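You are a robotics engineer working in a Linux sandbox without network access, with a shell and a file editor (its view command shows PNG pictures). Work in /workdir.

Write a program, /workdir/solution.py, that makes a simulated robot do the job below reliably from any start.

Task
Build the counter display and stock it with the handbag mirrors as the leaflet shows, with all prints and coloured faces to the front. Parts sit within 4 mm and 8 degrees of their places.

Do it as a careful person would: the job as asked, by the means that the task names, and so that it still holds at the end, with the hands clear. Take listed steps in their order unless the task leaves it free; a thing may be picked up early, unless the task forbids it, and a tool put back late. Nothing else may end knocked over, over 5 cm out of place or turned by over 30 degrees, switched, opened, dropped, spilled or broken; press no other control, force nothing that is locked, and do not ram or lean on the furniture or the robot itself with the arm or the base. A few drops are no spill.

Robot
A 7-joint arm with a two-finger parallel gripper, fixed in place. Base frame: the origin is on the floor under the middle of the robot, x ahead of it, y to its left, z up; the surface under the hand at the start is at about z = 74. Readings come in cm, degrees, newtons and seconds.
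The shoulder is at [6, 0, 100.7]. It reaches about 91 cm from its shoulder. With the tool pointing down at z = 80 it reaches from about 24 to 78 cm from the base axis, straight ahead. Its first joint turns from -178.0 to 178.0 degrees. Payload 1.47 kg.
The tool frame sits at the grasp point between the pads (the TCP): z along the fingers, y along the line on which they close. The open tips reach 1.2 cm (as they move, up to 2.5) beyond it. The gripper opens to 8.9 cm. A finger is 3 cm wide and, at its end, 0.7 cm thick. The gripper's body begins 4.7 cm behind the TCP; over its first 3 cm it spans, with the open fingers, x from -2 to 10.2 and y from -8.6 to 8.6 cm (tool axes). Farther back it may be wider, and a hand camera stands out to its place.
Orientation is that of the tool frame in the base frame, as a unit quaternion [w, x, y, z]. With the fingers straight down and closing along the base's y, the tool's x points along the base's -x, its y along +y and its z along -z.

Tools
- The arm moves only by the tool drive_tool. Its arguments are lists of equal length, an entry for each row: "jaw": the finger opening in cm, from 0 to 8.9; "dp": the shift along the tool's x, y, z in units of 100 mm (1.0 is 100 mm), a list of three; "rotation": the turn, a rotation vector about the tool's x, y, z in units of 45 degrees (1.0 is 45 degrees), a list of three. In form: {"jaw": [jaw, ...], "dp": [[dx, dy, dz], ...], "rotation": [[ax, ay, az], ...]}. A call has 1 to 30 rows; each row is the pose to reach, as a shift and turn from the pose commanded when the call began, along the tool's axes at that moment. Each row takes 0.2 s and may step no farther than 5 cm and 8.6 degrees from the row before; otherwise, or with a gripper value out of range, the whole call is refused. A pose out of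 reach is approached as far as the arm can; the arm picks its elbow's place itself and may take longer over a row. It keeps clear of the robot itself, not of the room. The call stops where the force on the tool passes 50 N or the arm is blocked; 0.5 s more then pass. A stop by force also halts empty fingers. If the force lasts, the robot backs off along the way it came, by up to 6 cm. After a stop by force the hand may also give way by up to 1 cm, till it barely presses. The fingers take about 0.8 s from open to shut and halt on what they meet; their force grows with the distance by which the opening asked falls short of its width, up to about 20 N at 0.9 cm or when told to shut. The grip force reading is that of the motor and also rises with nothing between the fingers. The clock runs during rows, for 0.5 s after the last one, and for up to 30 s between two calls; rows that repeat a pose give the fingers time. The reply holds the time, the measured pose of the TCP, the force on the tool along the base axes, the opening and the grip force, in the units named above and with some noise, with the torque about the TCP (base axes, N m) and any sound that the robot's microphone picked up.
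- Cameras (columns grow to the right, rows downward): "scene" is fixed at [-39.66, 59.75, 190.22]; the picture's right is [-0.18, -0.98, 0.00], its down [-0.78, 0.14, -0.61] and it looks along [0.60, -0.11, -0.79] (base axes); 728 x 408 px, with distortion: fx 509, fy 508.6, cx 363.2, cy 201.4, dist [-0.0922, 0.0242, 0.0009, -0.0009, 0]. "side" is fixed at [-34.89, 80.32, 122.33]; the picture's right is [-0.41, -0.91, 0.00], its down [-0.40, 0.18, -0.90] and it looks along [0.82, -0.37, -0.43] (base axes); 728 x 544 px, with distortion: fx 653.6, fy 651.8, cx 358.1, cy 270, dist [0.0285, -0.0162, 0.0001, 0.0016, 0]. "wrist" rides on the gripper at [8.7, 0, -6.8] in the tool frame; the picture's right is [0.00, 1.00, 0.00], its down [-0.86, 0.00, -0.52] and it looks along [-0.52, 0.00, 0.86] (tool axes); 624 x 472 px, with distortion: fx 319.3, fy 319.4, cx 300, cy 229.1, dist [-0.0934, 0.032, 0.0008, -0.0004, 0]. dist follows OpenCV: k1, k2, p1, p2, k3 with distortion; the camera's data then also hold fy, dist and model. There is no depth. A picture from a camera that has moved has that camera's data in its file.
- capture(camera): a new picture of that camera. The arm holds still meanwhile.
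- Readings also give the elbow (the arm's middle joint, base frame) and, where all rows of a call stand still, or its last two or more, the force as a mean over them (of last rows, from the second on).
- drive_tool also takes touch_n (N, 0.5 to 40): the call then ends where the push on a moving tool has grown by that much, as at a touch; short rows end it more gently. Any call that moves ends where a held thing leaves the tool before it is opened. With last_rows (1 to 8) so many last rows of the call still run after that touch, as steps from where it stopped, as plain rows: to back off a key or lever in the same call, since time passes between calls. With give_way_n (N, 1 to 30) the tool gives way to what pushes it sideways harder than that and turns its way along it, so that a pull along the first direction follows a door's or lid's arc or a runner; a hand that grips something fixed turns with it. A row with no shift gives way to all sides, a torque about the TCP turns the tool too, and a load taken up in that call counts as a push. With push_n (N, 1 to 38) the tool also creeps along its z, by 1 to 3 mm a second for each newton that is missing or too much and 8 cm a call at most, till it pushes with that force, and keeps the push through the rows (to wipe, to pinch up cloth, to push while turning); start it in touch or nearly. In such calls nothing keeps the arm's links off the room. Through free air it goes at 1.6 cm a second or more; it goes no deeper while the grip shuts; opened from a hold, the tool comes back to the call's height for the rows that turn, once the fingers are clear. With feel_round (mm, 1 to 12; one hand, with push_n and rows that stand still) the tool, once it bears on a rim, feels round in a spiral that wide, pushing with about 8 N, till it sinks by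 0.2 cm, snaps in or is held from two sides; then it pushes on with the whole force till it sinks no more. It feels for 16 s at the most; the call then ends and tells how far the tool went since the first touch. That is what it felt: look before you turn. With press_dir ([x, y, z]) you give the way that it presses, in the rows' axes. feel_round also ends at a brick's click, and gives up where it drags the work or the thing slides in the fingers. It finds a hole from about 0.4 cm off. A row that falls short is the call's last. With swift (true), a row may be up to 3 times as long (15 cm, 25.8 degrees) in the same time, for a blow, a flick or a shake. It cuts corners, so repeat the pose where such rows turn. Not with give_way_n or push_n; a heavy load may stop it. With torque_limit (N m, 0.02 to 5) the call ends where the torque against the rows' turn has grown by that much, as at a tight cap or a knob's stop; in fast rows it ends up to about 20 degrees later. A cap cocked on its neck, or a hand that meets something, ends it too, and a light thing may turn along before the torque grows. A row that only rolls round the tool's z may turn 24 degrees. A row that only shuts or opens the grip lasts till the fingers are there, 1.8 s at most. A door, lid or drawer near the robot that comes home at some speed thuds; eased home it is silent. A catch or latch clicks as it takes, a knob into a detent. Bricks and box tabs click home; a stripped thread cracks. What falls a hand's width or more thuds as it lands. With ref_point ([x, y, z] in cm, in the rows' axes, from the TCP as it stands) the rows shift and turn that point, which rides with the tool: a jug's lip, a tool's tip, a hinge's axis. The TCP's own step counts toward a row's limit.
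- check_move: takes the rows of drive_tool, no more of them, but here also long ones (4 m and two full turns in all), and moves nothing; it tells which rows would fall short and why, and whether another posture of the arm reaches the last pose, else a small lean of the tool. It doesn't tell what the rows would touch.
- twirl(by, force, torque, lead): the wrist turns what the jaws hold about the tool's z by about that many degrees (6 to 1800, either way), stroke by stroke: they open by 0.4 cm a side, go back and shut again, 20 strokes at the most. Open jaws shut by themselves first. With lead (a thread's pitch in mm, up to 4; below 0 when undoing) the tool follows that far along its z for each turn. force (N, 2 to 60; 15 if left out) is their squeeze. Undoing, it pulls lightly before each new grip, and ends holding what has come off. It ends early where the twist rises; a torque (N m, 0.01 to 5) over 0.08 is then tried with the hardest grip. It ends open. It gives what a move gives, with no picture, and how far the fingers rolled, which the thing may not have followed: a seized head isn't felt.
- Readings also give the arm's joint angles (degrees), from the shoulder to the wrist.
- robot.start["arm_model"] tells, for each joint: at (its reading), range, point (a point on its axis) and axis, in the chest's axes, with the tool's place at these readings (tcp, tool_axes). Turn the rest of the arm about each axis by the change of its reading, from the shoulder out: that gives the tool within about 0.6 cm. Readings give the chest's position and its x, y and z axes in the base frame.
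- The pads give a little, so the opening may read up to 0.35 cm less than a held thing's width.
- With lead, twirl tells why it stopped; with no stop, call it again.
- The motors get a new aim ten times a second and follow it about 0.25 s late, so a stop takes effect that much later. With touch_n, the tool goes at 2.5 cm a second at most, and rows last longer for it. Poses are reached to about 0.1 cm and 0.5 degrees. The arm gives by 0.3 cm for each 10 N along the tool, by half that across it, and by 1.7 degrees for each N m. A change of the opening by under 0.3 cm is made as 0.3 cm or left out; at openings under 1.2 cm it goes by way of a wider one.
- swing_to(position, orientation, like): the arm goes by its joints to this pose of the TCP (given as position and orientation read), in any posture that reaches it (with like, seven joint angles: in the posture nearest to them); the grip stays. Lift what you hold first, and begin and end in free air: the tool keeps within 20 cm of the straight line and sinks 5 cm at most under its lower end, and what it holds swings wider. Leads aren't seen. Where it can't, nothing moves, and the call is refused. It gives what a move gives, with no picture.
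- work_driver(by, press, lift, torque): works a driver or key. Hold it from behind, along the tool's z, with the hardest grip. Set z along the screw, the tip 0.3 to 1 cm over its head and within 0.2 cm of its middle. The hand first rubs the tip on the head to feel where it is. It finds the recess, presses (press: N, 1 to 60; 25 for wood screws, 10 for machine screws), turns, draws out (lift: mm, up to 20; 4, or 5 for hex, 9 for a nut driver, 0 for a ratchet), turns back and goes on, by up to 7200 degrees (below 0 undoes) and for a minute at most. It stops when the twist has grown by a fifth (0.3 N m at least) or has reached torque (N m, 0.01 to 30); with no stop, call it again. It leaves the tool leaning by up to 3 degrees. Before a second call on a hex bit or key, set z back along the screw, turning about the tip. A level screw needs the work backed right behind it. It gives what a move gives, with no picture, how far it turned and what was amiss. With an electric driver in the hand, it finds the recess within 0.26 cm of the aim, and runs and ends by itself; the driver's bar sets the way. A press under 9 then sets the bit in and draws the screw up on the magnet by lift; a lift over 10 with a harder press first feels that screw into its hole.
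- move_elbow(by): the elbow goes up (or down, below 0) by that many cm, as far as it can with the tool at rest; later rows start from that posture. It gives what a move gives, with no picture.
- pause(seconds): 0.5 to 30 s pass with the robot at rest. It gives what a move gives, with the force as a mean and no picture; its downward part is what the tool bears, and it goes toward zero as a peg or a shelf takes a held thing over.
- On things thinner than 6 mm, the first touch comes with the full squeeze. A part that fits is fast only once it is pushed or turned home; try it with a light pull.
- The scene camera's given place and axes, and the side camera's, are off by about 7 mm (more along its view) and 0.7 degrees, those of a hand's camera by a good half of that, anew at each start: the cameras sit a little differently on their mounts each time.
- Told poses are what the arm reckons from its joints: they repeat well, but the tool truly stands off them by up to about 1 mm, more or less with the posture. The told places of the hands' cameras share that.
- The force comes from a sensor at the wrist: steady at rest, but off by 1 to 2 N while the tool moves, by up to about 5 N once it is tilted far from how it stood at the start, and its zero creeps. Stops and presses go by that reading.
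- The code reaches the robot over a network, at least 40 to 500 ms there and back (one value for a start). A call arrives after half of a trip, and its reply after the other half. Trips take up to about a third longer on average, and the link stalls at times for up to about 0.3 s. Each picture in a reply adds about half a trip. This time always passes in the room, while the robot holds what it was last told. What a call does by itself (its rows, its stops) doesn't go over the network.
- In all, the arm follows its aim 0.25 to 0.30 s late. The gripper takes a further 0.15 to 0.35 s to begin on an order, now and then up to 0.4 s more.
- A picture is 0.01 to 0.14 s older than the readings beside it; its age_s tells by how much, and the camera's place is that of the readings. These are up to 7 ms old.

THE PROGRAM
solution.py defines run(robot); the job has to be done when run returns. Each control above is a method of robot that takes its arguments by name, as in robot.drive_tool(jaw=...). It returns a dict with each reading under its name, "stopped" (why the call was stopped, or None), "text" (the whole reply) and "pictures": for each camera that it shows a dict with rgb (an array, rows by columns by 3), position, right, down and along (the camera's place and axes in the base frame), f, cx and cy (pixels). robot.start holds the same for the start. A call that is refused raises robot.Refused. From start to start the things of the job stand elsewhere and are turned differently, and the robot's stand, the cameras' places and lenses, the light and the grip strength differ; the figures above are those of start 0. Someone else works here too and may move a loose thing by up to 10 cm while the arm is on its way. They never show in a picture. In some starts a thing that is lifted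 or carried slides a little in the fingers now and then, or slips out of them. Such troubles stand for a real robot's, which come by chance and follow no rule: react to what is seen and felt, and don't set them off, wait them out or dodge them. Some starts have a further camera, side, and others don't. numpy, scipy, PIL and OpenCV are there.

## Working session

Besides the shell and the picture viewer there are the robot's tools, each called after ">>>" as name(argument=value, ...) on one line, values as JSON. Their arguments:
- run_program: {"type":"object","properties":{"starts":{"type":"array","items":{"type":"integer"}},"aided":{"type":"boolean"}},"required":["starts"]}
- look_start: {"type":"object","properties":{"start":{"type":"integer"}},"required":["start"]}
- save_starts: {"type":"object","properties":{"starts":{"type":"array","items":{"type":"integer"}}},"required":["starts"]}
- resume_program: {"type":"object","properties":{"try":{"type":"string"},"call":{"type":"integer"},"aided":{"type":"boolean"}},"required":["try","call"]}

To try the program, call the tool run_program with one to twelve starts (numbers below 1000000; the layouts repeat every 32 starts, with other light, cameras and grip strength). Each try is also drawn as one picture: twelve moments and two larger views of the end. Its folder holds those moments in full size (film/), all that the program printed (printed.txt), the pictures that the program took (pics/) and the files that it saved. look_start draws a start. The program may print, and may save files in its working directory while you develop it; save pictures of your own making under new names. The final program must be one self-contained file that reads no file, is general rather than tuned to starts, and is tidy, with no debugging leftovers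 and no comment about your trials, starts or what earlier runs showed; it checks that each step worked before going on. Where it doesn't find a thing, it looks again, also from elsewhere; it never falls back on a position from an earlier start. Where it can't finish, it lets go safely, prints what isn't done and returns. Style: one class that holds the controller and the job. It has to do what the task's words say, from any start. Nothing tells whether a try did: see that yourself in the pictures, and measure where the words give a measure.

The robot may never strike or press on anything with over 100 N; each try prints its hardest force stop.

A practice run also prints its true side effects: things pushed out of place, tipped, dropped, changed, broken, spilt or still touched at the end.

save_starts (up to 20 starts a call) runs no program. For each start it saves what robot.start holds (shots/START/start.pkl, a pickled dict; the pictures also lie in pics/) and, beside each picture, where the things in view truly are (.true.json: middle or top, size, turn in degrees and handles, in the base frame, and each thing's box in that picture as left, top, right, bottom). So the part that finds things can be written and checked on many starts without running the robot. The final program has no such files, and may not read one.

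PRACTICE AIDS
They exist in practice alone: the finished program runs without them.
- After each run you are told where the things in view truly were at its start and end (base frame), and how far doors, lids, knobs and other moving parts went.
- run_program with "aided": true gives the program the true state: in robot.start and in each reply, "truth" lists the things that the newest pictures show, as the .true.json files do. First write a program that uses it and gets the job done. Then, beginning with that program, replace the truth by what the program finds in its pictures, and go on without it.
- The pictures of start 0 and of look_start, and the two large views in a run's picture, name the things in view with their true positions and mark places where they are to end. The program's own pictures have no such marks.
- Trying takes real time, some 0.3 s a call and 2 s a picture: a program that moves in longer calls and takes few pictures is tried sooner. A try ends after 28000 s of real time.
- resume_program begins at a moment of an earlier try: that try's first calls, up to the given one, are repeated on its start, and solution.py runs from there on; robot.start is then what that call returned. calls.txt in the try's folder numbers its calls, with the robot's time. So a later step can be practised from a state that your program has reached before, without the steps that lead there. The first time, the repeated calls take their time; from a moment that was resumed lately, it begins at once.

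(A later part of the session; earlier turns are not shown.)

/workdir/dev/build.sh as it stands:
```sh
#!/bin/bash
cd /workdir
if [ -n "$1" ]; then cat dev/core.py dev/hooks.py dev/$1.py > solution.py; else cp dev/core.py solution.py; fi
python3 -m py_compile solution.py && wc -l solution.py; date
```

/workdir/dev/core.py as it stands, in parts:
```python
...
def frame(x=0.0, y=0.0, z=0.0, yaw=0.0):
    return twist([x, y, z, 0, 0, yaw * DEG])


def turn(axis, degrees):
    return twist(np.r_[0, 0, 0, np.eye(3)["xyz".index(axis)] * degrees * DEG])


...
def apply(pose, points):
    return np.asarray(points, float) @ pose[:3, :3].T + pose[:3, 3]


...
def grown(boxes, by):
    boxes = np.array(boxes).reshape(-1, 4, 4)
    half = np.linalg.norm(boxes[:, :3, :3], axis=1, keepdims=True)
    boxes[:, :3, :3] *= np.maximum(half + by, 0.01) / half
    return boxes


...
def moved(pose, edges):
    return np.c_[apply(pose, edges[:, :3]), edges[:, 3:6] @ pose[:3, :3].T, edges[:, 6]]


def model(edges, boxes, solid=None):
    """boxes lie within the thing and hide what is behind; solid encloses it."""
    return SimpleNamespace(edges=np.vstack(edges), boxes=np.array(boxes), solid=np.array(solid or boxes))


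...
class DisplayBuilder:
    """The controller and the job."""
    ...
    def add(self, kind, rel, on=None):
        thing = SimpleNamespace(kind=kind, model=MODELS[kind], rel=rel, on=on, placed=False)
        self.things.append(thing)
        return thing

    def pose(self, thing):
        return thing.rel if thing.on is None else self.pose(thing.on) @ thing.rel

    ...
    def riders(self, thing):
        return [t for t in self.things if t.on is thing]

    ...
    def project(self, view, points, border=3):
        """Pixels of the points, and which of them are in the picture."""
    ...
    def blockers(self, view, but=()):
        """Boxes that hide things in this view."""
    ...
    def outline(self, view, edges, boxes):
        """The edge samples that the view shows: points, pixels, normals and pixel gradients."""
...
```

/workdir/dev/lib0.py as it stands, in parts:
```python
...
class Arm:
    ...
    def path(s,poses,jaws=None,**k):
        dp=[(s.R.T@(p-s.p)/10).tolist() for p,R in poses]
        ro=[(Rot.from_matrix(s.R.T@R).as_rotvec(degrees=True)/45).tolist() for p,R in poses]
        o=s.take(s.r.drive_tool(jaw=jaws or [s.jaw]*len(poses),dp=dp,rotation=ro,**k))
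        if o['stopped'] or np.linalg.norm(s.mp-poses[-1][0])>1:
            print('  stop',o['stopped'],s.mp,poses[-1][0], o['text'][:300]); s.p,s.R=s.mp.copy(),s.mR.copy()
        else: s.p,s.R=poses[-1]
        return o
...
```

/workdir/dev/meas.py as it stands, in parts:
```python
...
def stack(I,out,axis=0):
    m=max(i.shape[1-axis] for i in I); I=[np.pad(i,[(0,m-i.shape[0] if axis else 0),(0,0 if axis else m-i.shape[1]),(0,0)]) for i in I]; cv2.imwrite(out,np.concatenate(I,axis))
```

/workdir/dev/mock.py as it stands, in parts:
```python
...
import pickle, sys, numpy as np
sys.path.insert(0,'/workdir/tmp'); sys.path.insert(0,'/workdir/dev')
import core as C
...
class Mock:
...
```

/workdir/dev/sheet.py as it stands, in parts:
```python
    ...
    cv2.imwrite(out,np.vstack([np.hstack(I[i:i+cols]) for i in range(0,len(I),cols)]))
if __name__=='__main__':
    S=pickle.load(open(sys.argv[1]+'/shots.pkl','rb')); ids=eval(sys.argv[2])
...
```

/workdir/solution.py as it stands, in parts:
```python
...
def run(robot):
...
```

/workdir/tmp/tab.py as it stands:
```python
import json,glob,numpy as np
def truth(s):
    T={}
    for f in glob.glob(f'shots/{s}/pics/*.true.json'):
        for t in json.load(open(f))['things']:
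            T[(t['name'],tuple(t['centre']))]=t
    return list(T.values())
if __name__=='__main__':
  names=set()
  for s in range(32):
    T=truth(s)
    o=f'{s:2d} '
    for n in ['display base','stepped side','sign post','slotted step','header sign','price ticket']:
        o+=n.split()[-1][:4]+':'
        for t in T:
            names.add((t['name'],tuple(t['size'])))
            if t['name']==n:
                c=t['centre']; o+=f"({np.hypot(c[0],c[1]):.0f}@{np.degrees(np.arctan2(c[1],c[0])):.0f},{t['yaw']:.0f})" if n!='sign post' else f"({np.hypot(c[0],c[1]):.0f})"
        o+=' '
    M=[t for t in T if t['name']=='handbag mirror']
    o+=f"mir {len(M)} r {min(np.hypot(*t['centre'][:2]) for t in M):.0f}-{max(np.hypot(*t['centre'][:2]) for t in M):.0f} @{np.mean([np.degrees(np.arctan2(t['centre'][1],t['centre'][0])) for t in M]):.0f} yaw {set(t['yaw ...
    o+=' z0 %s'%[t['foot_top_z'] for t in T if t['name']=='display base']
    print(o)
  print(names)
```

```bash
cd /workdir && sed -n 236,400p dev/core.py
```

```text
    """How far the finger tips stand beyond the TCP."""
    return np.sqrt(5.5 ** 2 - (gap / 2 - 0.9) ** 2) - 3.0


def hand_boxes(gap):
    """The gripper in the tool frame; the first eight boxes are the fingers and their links."""
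    tip, pad = finger_reach(gap), gap / 2
    boxes = []
    for width, out, z0, z1 in ((1.52, 0.72, -1.3, 0), (1.52, 1.28, -4.0, -1.3), (1.75, 2.1, -5.2, -3.9), (1.75, 3.3, -6.2, -5.2)):
        boxes += [box(-width, width, s * pad, s * (pad + out), tip + z0, tip + z1) for s in (-1, 1)]
    links = 5.1 + 0.4 * gap
    boxes += [box(-1.75, 1.75, s * pad, s * links, -8.5, tip - 6.2) for s in (-1, 1)]
    return np.array(boxes + [
        box(-2.1, 2.1, -5.3, 5.3, -7.7, -4.7), box(-3.2, 3.2, -5.0, 5.0, -11, -7.7), box(-3.9, 3.9, -4.7, 4.7, -25, -11),
        box(-5.6, -3.3, -1.8, 1.8, -12.4, -8.2), box(7.2, 10.9, -2.2, 2.2, -9.9, -5.9), box(3.3, 9, -1.2, 1.2, -13.5, -8.5)])


def downward(azimuth, tilt=0.0):
    """Tool orientation: the camera looks towards azimuth, and the fingers lean that way by tilt."""
    return turn("z", azimuth) @ turn("y", 180 - tilt)


class Trouble(Exception):
    """A step did not work."""


class DisplayBuilder:
    """The controller and the job."""

    def __init__(self, robot):
        self.robot = robot
        self.random = np.random.default_rng(0)
        self.hand = SimpleNamespace(kind="hand", on=None, rel=np.eye(4))
        self.things = []
        self.table = 74.0
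        self.mount_error = np.eye(4)
        self.take_reply(robot.start)
        self.jaw = min(self.gap, 8.9)
        arm, chest = robot.start["arm_model"], np.eye(4)
        chest[:3] = np.c_[np.array(robot.start["chest axes"]).T, robot.start["chest position"]]
        self.arm = SimpleNamespace(
            at=np.array(arm["at"]) * DEG, range=np.array(arm["range"]) * DEG, points=apply(chest, arm["point"]),
            axes=unit(np.array(arm["axis"]) @ chest[:3, :3].T),
            tool=chest @ np.r_[np.c_[np.array(arm["tool_axes"]).T, arm["tcp"]], [[0, 0, 0, 1]]])
        self.shoulder = self.arm.points[1]

    # ------------------------------------------------------------ the things

    def add(self, kind, rel, on=None):
        thing = SimpleNamespace(kind=kind, model=MODELS[kind], rel=rel, on=on, placed=False)
        self.things.append(thing)
        return thing

    def pose(self, thing):
        return thing.rel if thing.on is None else self.pose(thing.on) @ thing.rel

    def put(self, thing, pose, on):
        thing.on, thing.rel = on, pose if on is None else inv(self.pose(on)) @ pose

    def riders(self, thing):
        return [t for t in self.things if t.on is thing]

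    def obstacles(self, but=()):
        boxes = [self.pose(t) @ t.model.solid for t in self.things
                 if t.on is not self.hand and not any(t is b for b in but)]
        return np.concatenate(boxes + [[box(-150, 150, -150, 150, 0, self.table)]])

    # ------------------------------------------------------------ kinematics

    def forward(self, joints):
        """Tool pose, and a point and the direction of each joint axis."""
        pose, points, axes = np.eye(4), [], []
        for point, axis, angle in zip(self.arm.points, self.arm.axes, joints - self.arm.at):
            points.append(apply(pose, point))
            axes.append(pose[:3, :3] @ axis)
            step = twist([0, 0, 0, *(axis * angle)])
            step[:3, 3] = point - step[:3, :3] @ point
            pose = pose @ step
        return pose @ self.arm.tool, np.array(points), np.array(axes)

    def inverse(self, goal, seed):
        """Joints near the seed that reach the goal with the elbow up and off the stops, or None."""
        low, high = self.arm.range.T + [[6 * DEG], [-6 * DEG]]
        low[1], low[3] = -45 * DEG, 8 * DEG
        joints = np.clip(seed, low, high)
        for count in range(45):
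            pose, points, axes = self.forward(joints)
            error = np.r_[goal[:3, 3] - pose[:3, 3], 30 * cv2.Rodrigues(goal[:3, :3] @ pose[:3, :3].T)[0].ravel()]
            jacobian = np.r_[np.cross(axes, pose[:3, 3] - points).T, 30 * axes.T]
            step = jacobian.T @ np.linalg.solve(jacobian @ jacobian.T + np.eye(6), error)
            if count < 35:
                wish = np.clip(low + 0.3 - joints, 0, None) - np.clip(joints - high + 0.3, 0, None)
                wish -= joints * [0, 0, 0.5, 0, 0.15, 0, 0]
                spare = np.linalg.svd(jacobian)[2][-1]
                step += spare * (spare @ wish) * 1.5
            if np.abs(step).max() < 0.002:
                break
            joints = np.clip(joints + step * min(1, 0.4 / np.abs(step).max()), low, high)
        return joints if np.linalg.norm(error) < 0.15 else None

    def strain(self, joints):
        """How awkward a posture is: a swung elbow, a stretched arm, joints near their stops."""
        near = np.clip(0.45 - np.minimum(joints - self.arm.range[:, 0], self.arm.range[:, 1] - joints), 0, None)
        return joints[2] ** 2 + 0.3 * joints[4] ** 2 + 8 * near @ near + 6 * max(0, 0.7 - joints[3]) ** 2

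    def posture(self, goal):
        """The least awkward joints that reach the goal, or None."""
        flange = apply(goal, [0, 0, -24.7]) - self.shoulder
        if np.linalg.norm(flange) > 72.5:
            return None
        azimuth = heading(flange)
        roll = (azimuth - heading(goal[:3, 1]) + 90) % 360 - 180
        seeds = [(0, roll)] if abs(roll) < 150 else [(40, 150), (-40, -150), (0, roll)]
        found = [self.inverse(goal, np.array([azimuth - 0.7 * swivel, 10, swivel, 95, 0, 75, wrist]) * DEG)
                 for swivel, wrist in seeds]
        return min((q for q in found if q is not None), key=self.strain, default=None)

    # ------------------------------------------------------------ moving

    def take_reply(self, reply):
        w, x, y, z = reply["orientation"]
        self.hand.rel = twist(np.r_[reply["position"], Rotation.from_quat([x, y, z, w]).as_rotvec()])
        self.joints = np.array(reply["joint angles"]) * DEG
        self.gap = reply["finger_gap"]
        self.force = np.array(reply.get("mean force", reply["ft_force"]))
        self.stopped = reply["stopped"]
        return reply

    @property
    def tool(self):
        return self.hand.rel

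    def follow(self, poses, **options):
        """Drive through the poses; False if the arm was stopped on the way."""
        for first in range(0, len(poses), 30):
            origin = inv(poses[first - 1] if first else self.tool)
            rows = np.array([untwist(origin @ p) for p in poses[first:first + 30]])
            self.take_reply(self.robot.drive_tool(
                jaw=[self.jaw] * len(rows), dp=(rows[:, :3] / 10).tolist(),
                rotation=(rows[:, 3:] / (45 * DEG)).tolist(), **options))
            if self.stopped:
                return False
        return True

    def glide(self, goal, pace=3.0, **options):
        """Move straight to the goal, by at most pace cm a row, and come to rest there."""
        distance, angle = apart(self.tool, goal)
        n = int(max(distance / pace, angle / 6.0)) + 1
        shares = np.arange(1, n + 1) / n
        if n > 1 and pace > 1:
            shares = np.cumsum(np.r_[0.5, np.ones(n - 1), 0.5]) / n
        return self.follow(between(self.tool, goal, [*shares, 1]), **options)

    def set_jaw(self, opening):
        self.jaw = float(opening)
        self.follow([self.tool])

    def clearance(self, poses, obstacles, gap=None, load=None):
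        """Smallest gap between the obstacles and the hand, with its load, at these poses."""
        body = hand_boxes(self.gap if gap is None else gap)
        if load is None:
            load = [t.rel @ t.model.solid for t in self.riders(self.hand)]
        body = np.concatenate([body, *load])
        return gap_between((np.array(poses)[:, None] @ body).reshape(-1, 4, 4), obstacles)
```

```bash
cd /workdir && sed -i "s#glob.glob(f'shots/#glob.glob(f'/workdir/shots/#" tmp/tab.py && dev/build.sh exp1 && cd tmp/mk && ls && cat > t.py <<'E'
import sys; sys.path.insert(0,'/workdir'); sys.path.insert(0,'/workdir/dev')
import solution, mock
solution.run(mock.Mock(16))
E
time python3 t.py 2>&1 | cut -c1-200 | tail -40
```

```text
724 solution.py
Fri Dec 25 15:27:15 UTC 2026
   fit base+0 v[0, 1, 2, 3] share 0.12 n 1267 d [0.07, 0.06, 0.07, 0.0, 0.0, -0.18] sd [0.02, 0.03, 0.14, 0.1, 0.09, 0.43] 0.6s
[-0.11, -0.02, 0.28, 0.19, 0.23, -0.02] [41.17, 2.36, 74.07, 0.0, 0.0, -0.18]
   fit mirror rack+9 v[4] share 0.17 n 989 d [-0.15, -0.03, 0.0, -0.0, -0.0, 0.2] sd [0.03, 0.03, 0.04, 0.1, 0.1, 0.15] 0.1s
gap 0.0 0 [0 0 0] [0, 0, 0]
gap 0.0 [0 0 0]
gap 0.0 [0 0 0]
   fit step+0 v[8] share 0.25 n 185 d [-0.1, 0.43, 0.02, -0.0, -0.0, -0.13] sd [0.02, 0.03, 0.04, 0.1, 0.1, 0.1] 0.1s
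   fit yellow*+0 v[8] share 0.22 n 83 d [0.1, 0.04, 0.09, -0.18, 14.8, -2.48] sd [0.06, 0.04, 0.04, 0.52, 0.68, 0.71] 0.0s
seated [-6.7, -0.0, 0.1, -0.0, -0.0, 0.0] [0 0 0]
   fit mirror rack+8 v[12] share 0.14 n 981 d [0.25, -0.08, 0.01, -0.0, -0.0, 0.16] sd [0.02, 0.02, 0.04, 0.1, 0.1, 0.16] 0.1s
gap 0.0 0 [0 0 0] [0, 0, 0]
gap 0.0 [0 0 0]
gap 0.0 [0 0 0]
   fit step+0 v[16] share 0.26 n 182 d [0.05, 0.31, 0.02, -0.0, 0.0, 0.8] sd [0.02, 0.02, 0.03, 0.1, 0.09, 0.09] 0.1s
   fit blue*+0 v[16] share 0.25 n 73 d [-0.0, 0.05, -0.03, -0.39, 6.2, -0.52] sd [0.07, 0.07, 0.04, 0.79, 0.66, 0.82] 0.0s
seated [0.0, 0.0, 0.1, -0.0, -0.0, -0.0] [0 0 0]
   fit mirror rack+7 v[20] share 0.12 n 836 d [-0.11, -0.16, -0.0, 0.0, 0.0, -0.55] sd [0.03, 0.02, 0.04, 0.1, 0.1, 0.13] 0.1s
gap 0.0 0 [0 0 0] [0, 0, 0]
gap 0.0 [0 0 0]
gap 0.0 [0 0 0]
   fit step+0 v[24] share 0.15 n 133 d [0.13, 0.13, -0.0, -0.0, -0.0, 1.05] sd [0.02, 0.03, 0.04, 0.1, 0.1, 0.12] 0.1s
   fit pink*+0 v[24] share 0.23 n 74 d [-0.02, 0.07, -0.06, -1.81, 1.56, 0.79] sd [0.06, 0.07, 0.05, 0.77, 0.48, 0.62] 0.0s
seated [6.7, -0.0, 0.1, 0.0, -0.0, -0.0] [0 0 0]
real	0m2.134s
user	0m2.885s
sys	0m0.161s
```

>>> run_program(starts=[16], aided=true)

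```text
start 16: the program ran to its end; ended at 128 s after 85 calls; force stops 0; side effects: none; picture: runs/009_start16/film.png
truly, at the start (base frame, cm): display base middle [41.1, 2.3, 75.0], turned 0.0 degrees; stepped side middle [54.5, 28.3, 80.4], turned -71.0 degrees; sign post middle [51.8, 33.2, 84.3], turned 109.0 degrees; stepped side middle [56.1, 23.6, 80.4], turned -71.0 degrees; sign post middle [55.3, 37.8, 84.3], turned 109.0 degrees; slotted step middle [25.9, -29.7, 74.9], turned -94.0 degrees; slotted step middle [33.9, -28.3, 74.9], turned -96.0 degrees; slotted step middle [41.7, -24.0, 74.9], turned -86.0 degrees; header sign middle [60.9, -16.8, 76.7], turned -88.0 degrees; price ticket middle [49.1, -30.7, 76.5], turned -89.0 degrees; handbag mirror middle [27.7, 37.7, 77.6], turned -98.0 degrees; handbag mirror middle [31.8, 37.1, 77.6], turned -98.0 degrees; handbag mirror middle [36.0, 36.5, 77.6], turned -98.0 degrees; handbag mirror middle [30.7, 29.7, 77.6], turned -98.0 degrees; handbag mirror middle [34.9, 29.1, 77.6], turned -98.0 degrees; handbag mirror middle [26.6, 30.3, 77.6], turned -98.0 degrees
truly, at the end (base frame, cm): display base middle [41.1, 2.3, 75.0], turned 0.0 degrees; stepped side middle [54.5, 28.3, 80.4], turned -71.0 degrees; sign post middle [51.8, 33.2, 84.3], turned 109.0 degrees; stepped side middle [56.1, 23.6, 80.4], turned -71.0 degrees; sign post middle [55.3, 37.8, 84.3], turned 109.0 degrees; slotted step middle [25.9, -29.7, 74.9], turned -94.0 degrees; slotted step middle [34.0, -28.4, 74.9], turned -96.0 degrees; slotted step middle [41.7, -24.0, 74.9], turned -86.0 degrees; header sign middle [60.9, -16.8, 76.7], turned -88.0 degrees; price ticket middle [49.1, -30.7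, 76.5], turned -89.0 degrees; handbag mirror middle [27.7, 37.7, 77.6], turned -98.0 degrees; handbag mirror middle [31.8, 37.1, 77.6], turned -98.0 degrees; handbag mirror middle [36.0, 36.5, 77.6], turned -98.0 degrees; handbag mirror middle [30.7, 29.7, 77.6], turned -98.0 degrees; handbag mirror middle [34.9, 29.1, 77.6], turned -98.0 degrees; handbag mirror middle [26.6, 30.3, 77.6], turned -98.0 degrees
   fit base+0 v[0, 1, 2, 3] share 0.95 n 1262 d [0.11, 0.01, 0.04, -0.05, -0.01, -0.23] sd [0.01, 0.01, 0.04, 0.07, 0.06, 0.25] 0.6s
[-0.13, 0.1, 0.37, -0.11, -0.14, 0.35] [41.21, 2.31, 74.04, -0.05, -0.01, -0.23]
   fit mirror rack+9 v[4] share 0.64 n 989 d [-0.05, 0.05, -0.01, 0.03, 0.0, -0.15] sd [0.01, 0.01, 0.02, 0.08, 0.08, 0.07] 0.1s
gap 3.4 21.0 [-0.17 -0.23 -0.09] [0.04, -0.02, 0.0]
gap 3.4 [ 0.1 -0.2 -0.8]
gap 3.4 [-0.4 -0.1 -0.4]
   fit step+0 v[8] share 0.91 n 183 d [0.04, 0.13, 0.05, -0.02, 0.0, 0.32] sd [0.01, 0.01, 0.02, 0.09, 0.09, 0.06] 0.1s
   fit yellow*+0 v[8] share 0.70 n 89 d [0.13, 0.02, 0.04, -0.18, -2.14, -0.0] sd [0.04, 0.02, 0.03, 0.25, 0.24, 0.28] 0.0s
   reply t 48.6 stopped in row 19: the force on the tool changed by as much as was asked; the commanded pose now lies on the row's line, as far along as the tool got []
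seated [-6.71, 0.1, 0.57, 0.43, -0.13, -0.08] [-0.3 -0.2  0. ]
   fit mirror rack+8 v[12] share 0.66 n 979 d [-0.03, 0.01, 0.0, 0.01, -0.01, -0.02] sd [0.01, 0.01, 0.02, 0.09, 0.08, 0.06] 0.2s
gap 3.4 20.6 [-0.18 -0.25 -0.03] [0.06, -0.04, 0.0]
gap 3.4 [ 0.1 -0.3 -0.4]
gap 3.4 [ 0.  -0.1 -0.5]
   fit step+0 v[16] share 0.88 n 191 d [-0.01, 0.03, 0.0, -0.01, -0.05, -0.27] sd [0.01, 0.01, 0.01, 0.09, 0.07, 0.04] 0.1s
   fit blue*+0 v[16] share 0.58 n 92 d [0.04, -0.09, 0.0, -1.42, -1.18, 0.73] sd [0.04, 0.02, 0.04, 0.24, 0.3, 0.4] 0.0s
   reply t 86.9 stopped in row 19: the force on the tool changed by as much as was asked; the commanded pose now lies on the row's line, as far along as the tool got []
seated [0.02, -0.07, 0.54, 0.1, 0.05, -0.04] [-0.3 -0.4  0.4]
   fit mirror rack+7 v[20] share 0.70 n 827 d [-0.01, 0.01, 0.0, -0.0, 0.01, 0.03] sd [0.01, 0.01, 0.02, 0.09, 0.08, 0.05] 0.1s
gap 3.4 20.8 [ 0.04 -0.54  0.03] [0.08, 0.0, 0.0]
gap 3.4 [-0.2 -0.4 -0.7]
gap 3.4 [-0.2 -0.4 -0.5]
   fit step+0 v[24] share 0.79 n 129 d [-0.01, 0.01, -0.02, -0.0, -0.01, 0.01] sd [0.01, 0.01, 0.02, 0.09, 0.09, 0.06] 0.1s
   fit pink*+0 v[24] share 0.68 n 92 d [0.08, -0.21, 0.05, -2.71, -1.84, -1.74] sd [0.04, 0.02, 0.03, 0.24, 0.24, 0.35] 0.0s
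   reply t 125.1 stopped in row 18: the force on the tool changed by as much as was asked; the commanded pose now lies on the row's line, as far along as the tool got []
seated [6.71, -0.01, 0.57, 0.37, -0.12, -0.03] [-0.2 -0.5  0.1]
```

```bash
cd /workdir && cat > dev/vs.py <<'E'
"""contact sheet of a run's saved views: vs.py RUN "[ids]" [cols] [scale] [overlay]"""
import sys, glob, pickle, numpy as np, cv2
sys.path.insert(0,'/workdir/dev'); sys.path.insert(0,'/workdir/tmp')
import core as C
from core import *
from types import SimpleNamespace as NS
class R:
    start=pickle.load(open('/workdir/shots/16/start.pkl','rb'))
def rundir(r): return sorted(glob.glob(f'/workdir/runs/{int(r):03d}_*'))[0]
def load(r,n,b=None):
    d=pickle.load(open(f'{rundir(r)}/v/{n:03d}.pkl','rb'))
    b=b or DisplayBuilder(R); v=NS(**d['view']); v.maps=None
    v.linear=cv2.GaussianBlur((v.rgb.astype(np.float32)/255)**2.2,(0,0),0.65)
    b.mount_error=d['mount']; b.table=d['table']; b.hand.rel=v.tool; b.things=[]; b.gap=v.gap
    for k,rel,on,pl in d['things']: b.add(k,rel).placed=pl
    for t,(k,rel,on,pl) in zip(b.things,d['things']): t.on=None if on is None else b.hand if on==-1 else b.things[on]
    return b,v
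def draw(b,v,sc=1,things=None,crop=None):
    im=v.rgb; x0=y0=0
    if crop is not None: x0,y0,x1,y1=crop; im=im[y0:y1,x0:x1]
    im=cv2.resize(im,None,fx=sc,fy=sc,interpolation=cv2.INTER_CUBIC if sc>1 else cv2.INTER_AREA)
    for t in (b.things if things is None else things):
        P=b.pose(t); s=b.outline(v,moved(P,t.model.edges),np.concatenate([P@grown(t.model.boxes,-.015),b.blockers(v,[t])]))
        for p in s.pixels: cv2.circle(im,tuple((((p-[x0,y0]+.5)*sc-.5)*16).astype(int).tolist()),12 if sc>1.5 else 6,(0,255,0),-1,cv2.LINE_AA,4)
    return im
def sheet(ims,cols,path='/workdir/tmp/a.png'):
    h=max(i.shape[0] for i in ims); w=max(i.shape[1] for i in ims)
    S=np.zeros((h*((len(ims)+cols-1)//cols),w*cols,3),np.uint8)
    for k,i in enumerate(ims): S[k//cols*h:k//cols*h+i.shape[0],k%cols*w:k%cols*w+i.shape[1]]=i
    cv2.imwrite(path,S[...,::-1])
if __name__=='__main__':
    a=sys.argv; ids=list(eval(a[2])); cols=int(a[3]) if len(a)>3 else 3; sc=float(a[4]) if len(a)>4 else 1; ov=int(a[5]) if len(a)>5 else 0
    crop=eval(a[6]) if len(a)>6 else None
    ims=[]
    for n in ids:
        b,v=load(a[1],n); im=draw(b,v,sc,None if ov else [],crop); im=np.ascontiguousarray(im)
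        cv2.putText(im,str(n),(5,18),0,.6,(255,0,0),2); ims.append(im)
    sheet(ims,cols)
E
python3 dev/vs.py 9 "range(4,13)" 3 0.85 0
```

```text
(no output)
```

View /workdir/tmp/a.png

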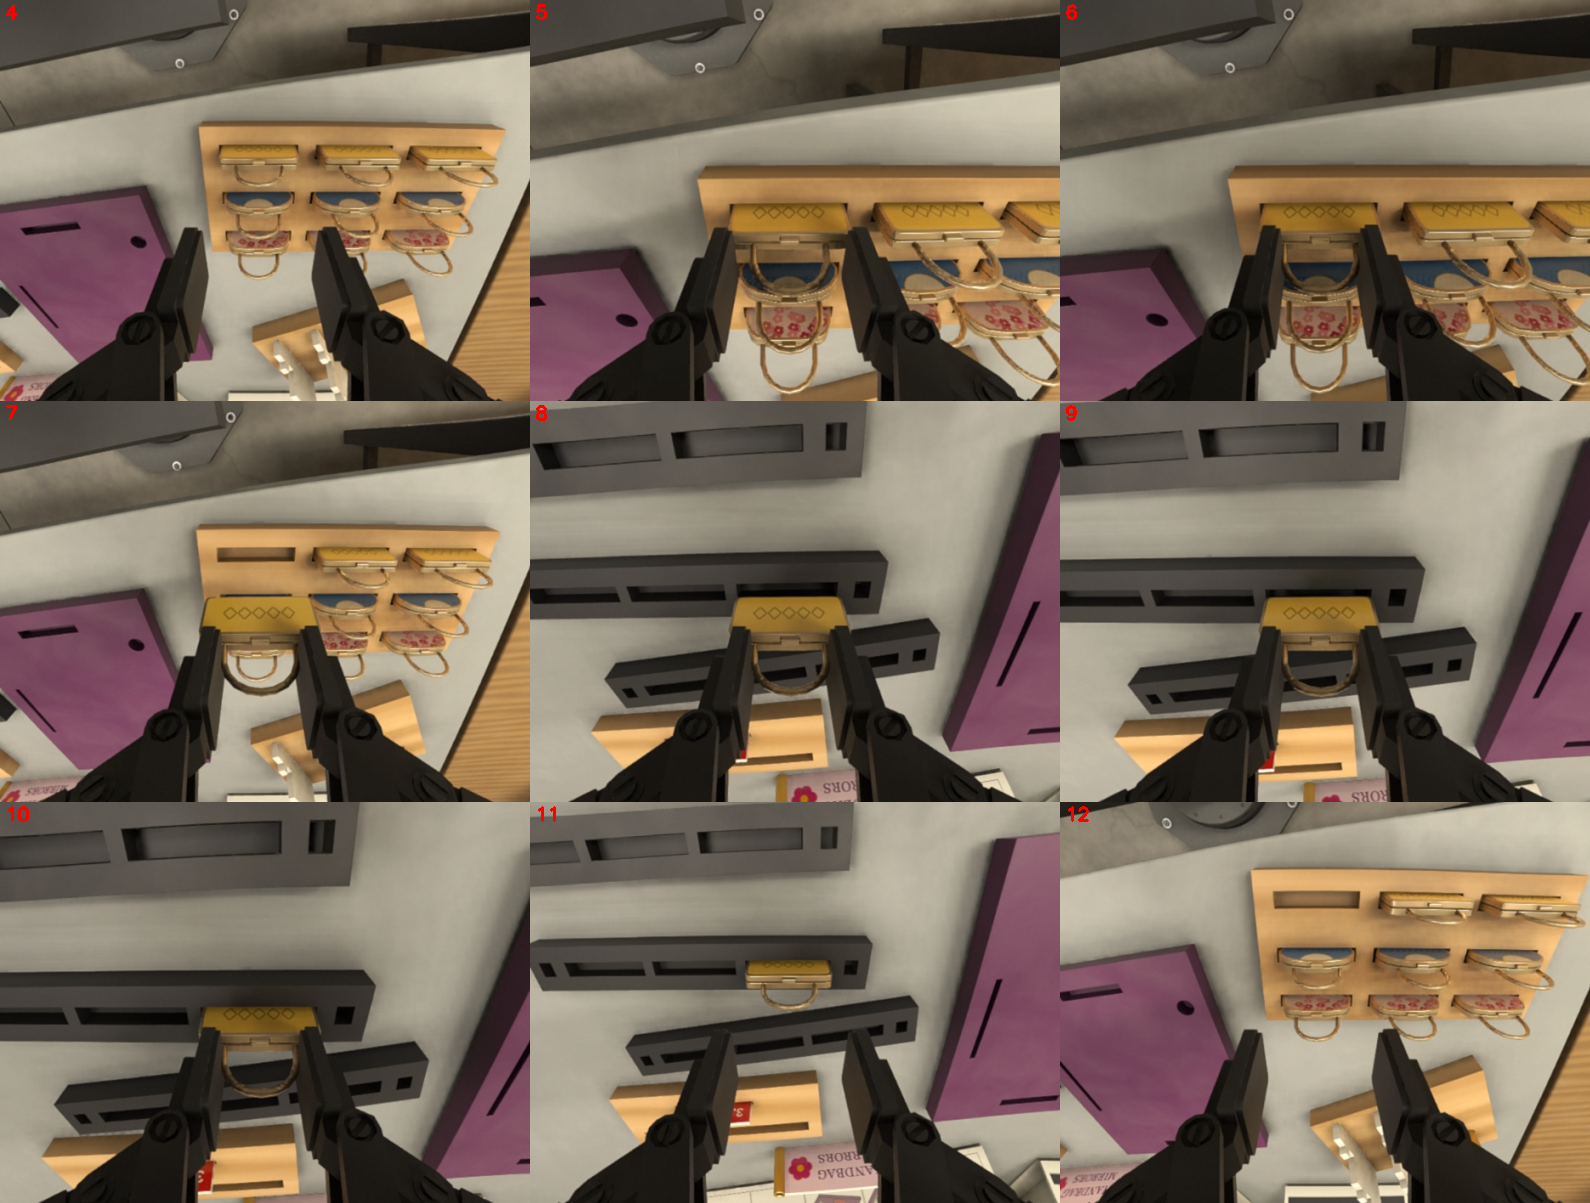

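```bash
cd /workdir && python3 - <<'E'
import sys; sys.path.insert(0,'dev')
from vs import *
ims=[]
for n in (8,16,24):
    b,v=load(9,n)
    ims+= [draw(b,v,3.2,[],(220,190,400,360)),draw(b,v,3.2,None,(220,190,400,360))]
sheet(ims[0::2]+ims[1::2],3)
E
```

```text
(no output)
```

View /workdir/tmp/a.png

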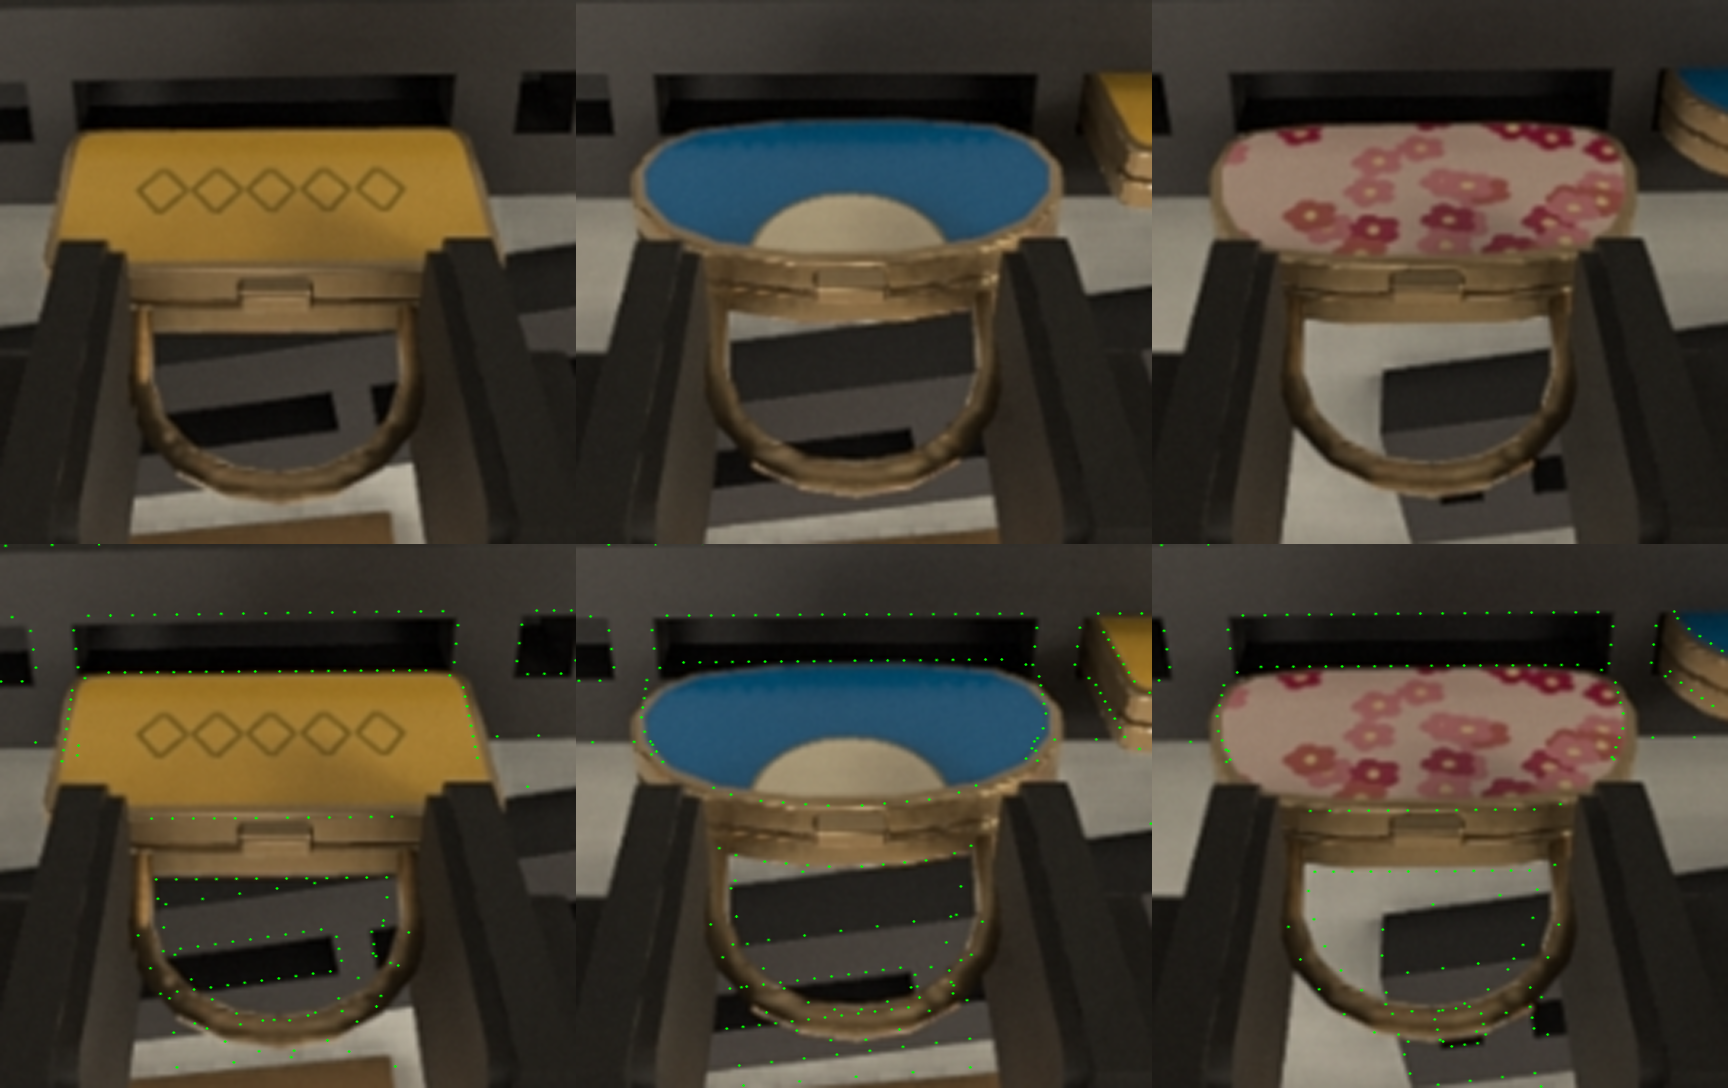

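```bash
cd /workdir && cat >> dev/vs.py <<'E'
def ortho(b,v,P,x0,x1,y0,y1,res=60,grid=True):
    """plane z=0 of P"""
    X,Y=np.meshgrid(np.arange(x0,x1,1/res),np.arange(y1,y0,-1/res))
    px,ok=b.project(v,apply(P,np.stack([X,Y,0*X],-1)))
    im=cv2.remap(v.rgb,px.astype(np.float32),None,cv2.INTER_CUBIC); im[~ok]=0
    im=(255*(im/255.)**.7).astype(np.uint8)
    if grid:
        for x in np.arange(np.ceil(x0*2)/2,x1,.5):
            for y in np.arange(np.ceil(y0*2)/2,y1,.5): cv2.circle(im,(int(round((x-x0)*res)),int(round((y1-y)*res))),2 if x%1==0 and y%1==0 else 1,(0,255,0) if x*y else (255,0,0),-1)
    return im
E
python3 - <<'E'
import sys; sys.path.insert(0,'dev')
from vs import *
ims=[]
for n in (7,15,23):
    b,v=load(9,n); m=b.riders(b.hand)[0]
    ims+=[ortho(b,v,b.pose(m)@frame(0,-.5)@turn('x',90),-3.5,3.5,-.6,4.2,80)]
for n in (7,15,23):
    b,v=load(9,n); m=b.riders(b.hand)[0]
    ims+=[ortho(b,v,b.pose(m)@frame(0,.25)@turn('x',90),-3.5,3.5,2.2,7,80)]
for n,k in ((5,'yellow'),(13,'blue'),(21,'pink')):
    b,v=load(9,n); m=[t for t in b.things if t.kind==k][0]
    ims+=[ortho(b,v,b.pose(m)@frame(0,-.5)@turn('x',90),-3.5,3.5,-.6,4.2,80)]
sheet(ims,3)
E
```

```text
(no output)
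```

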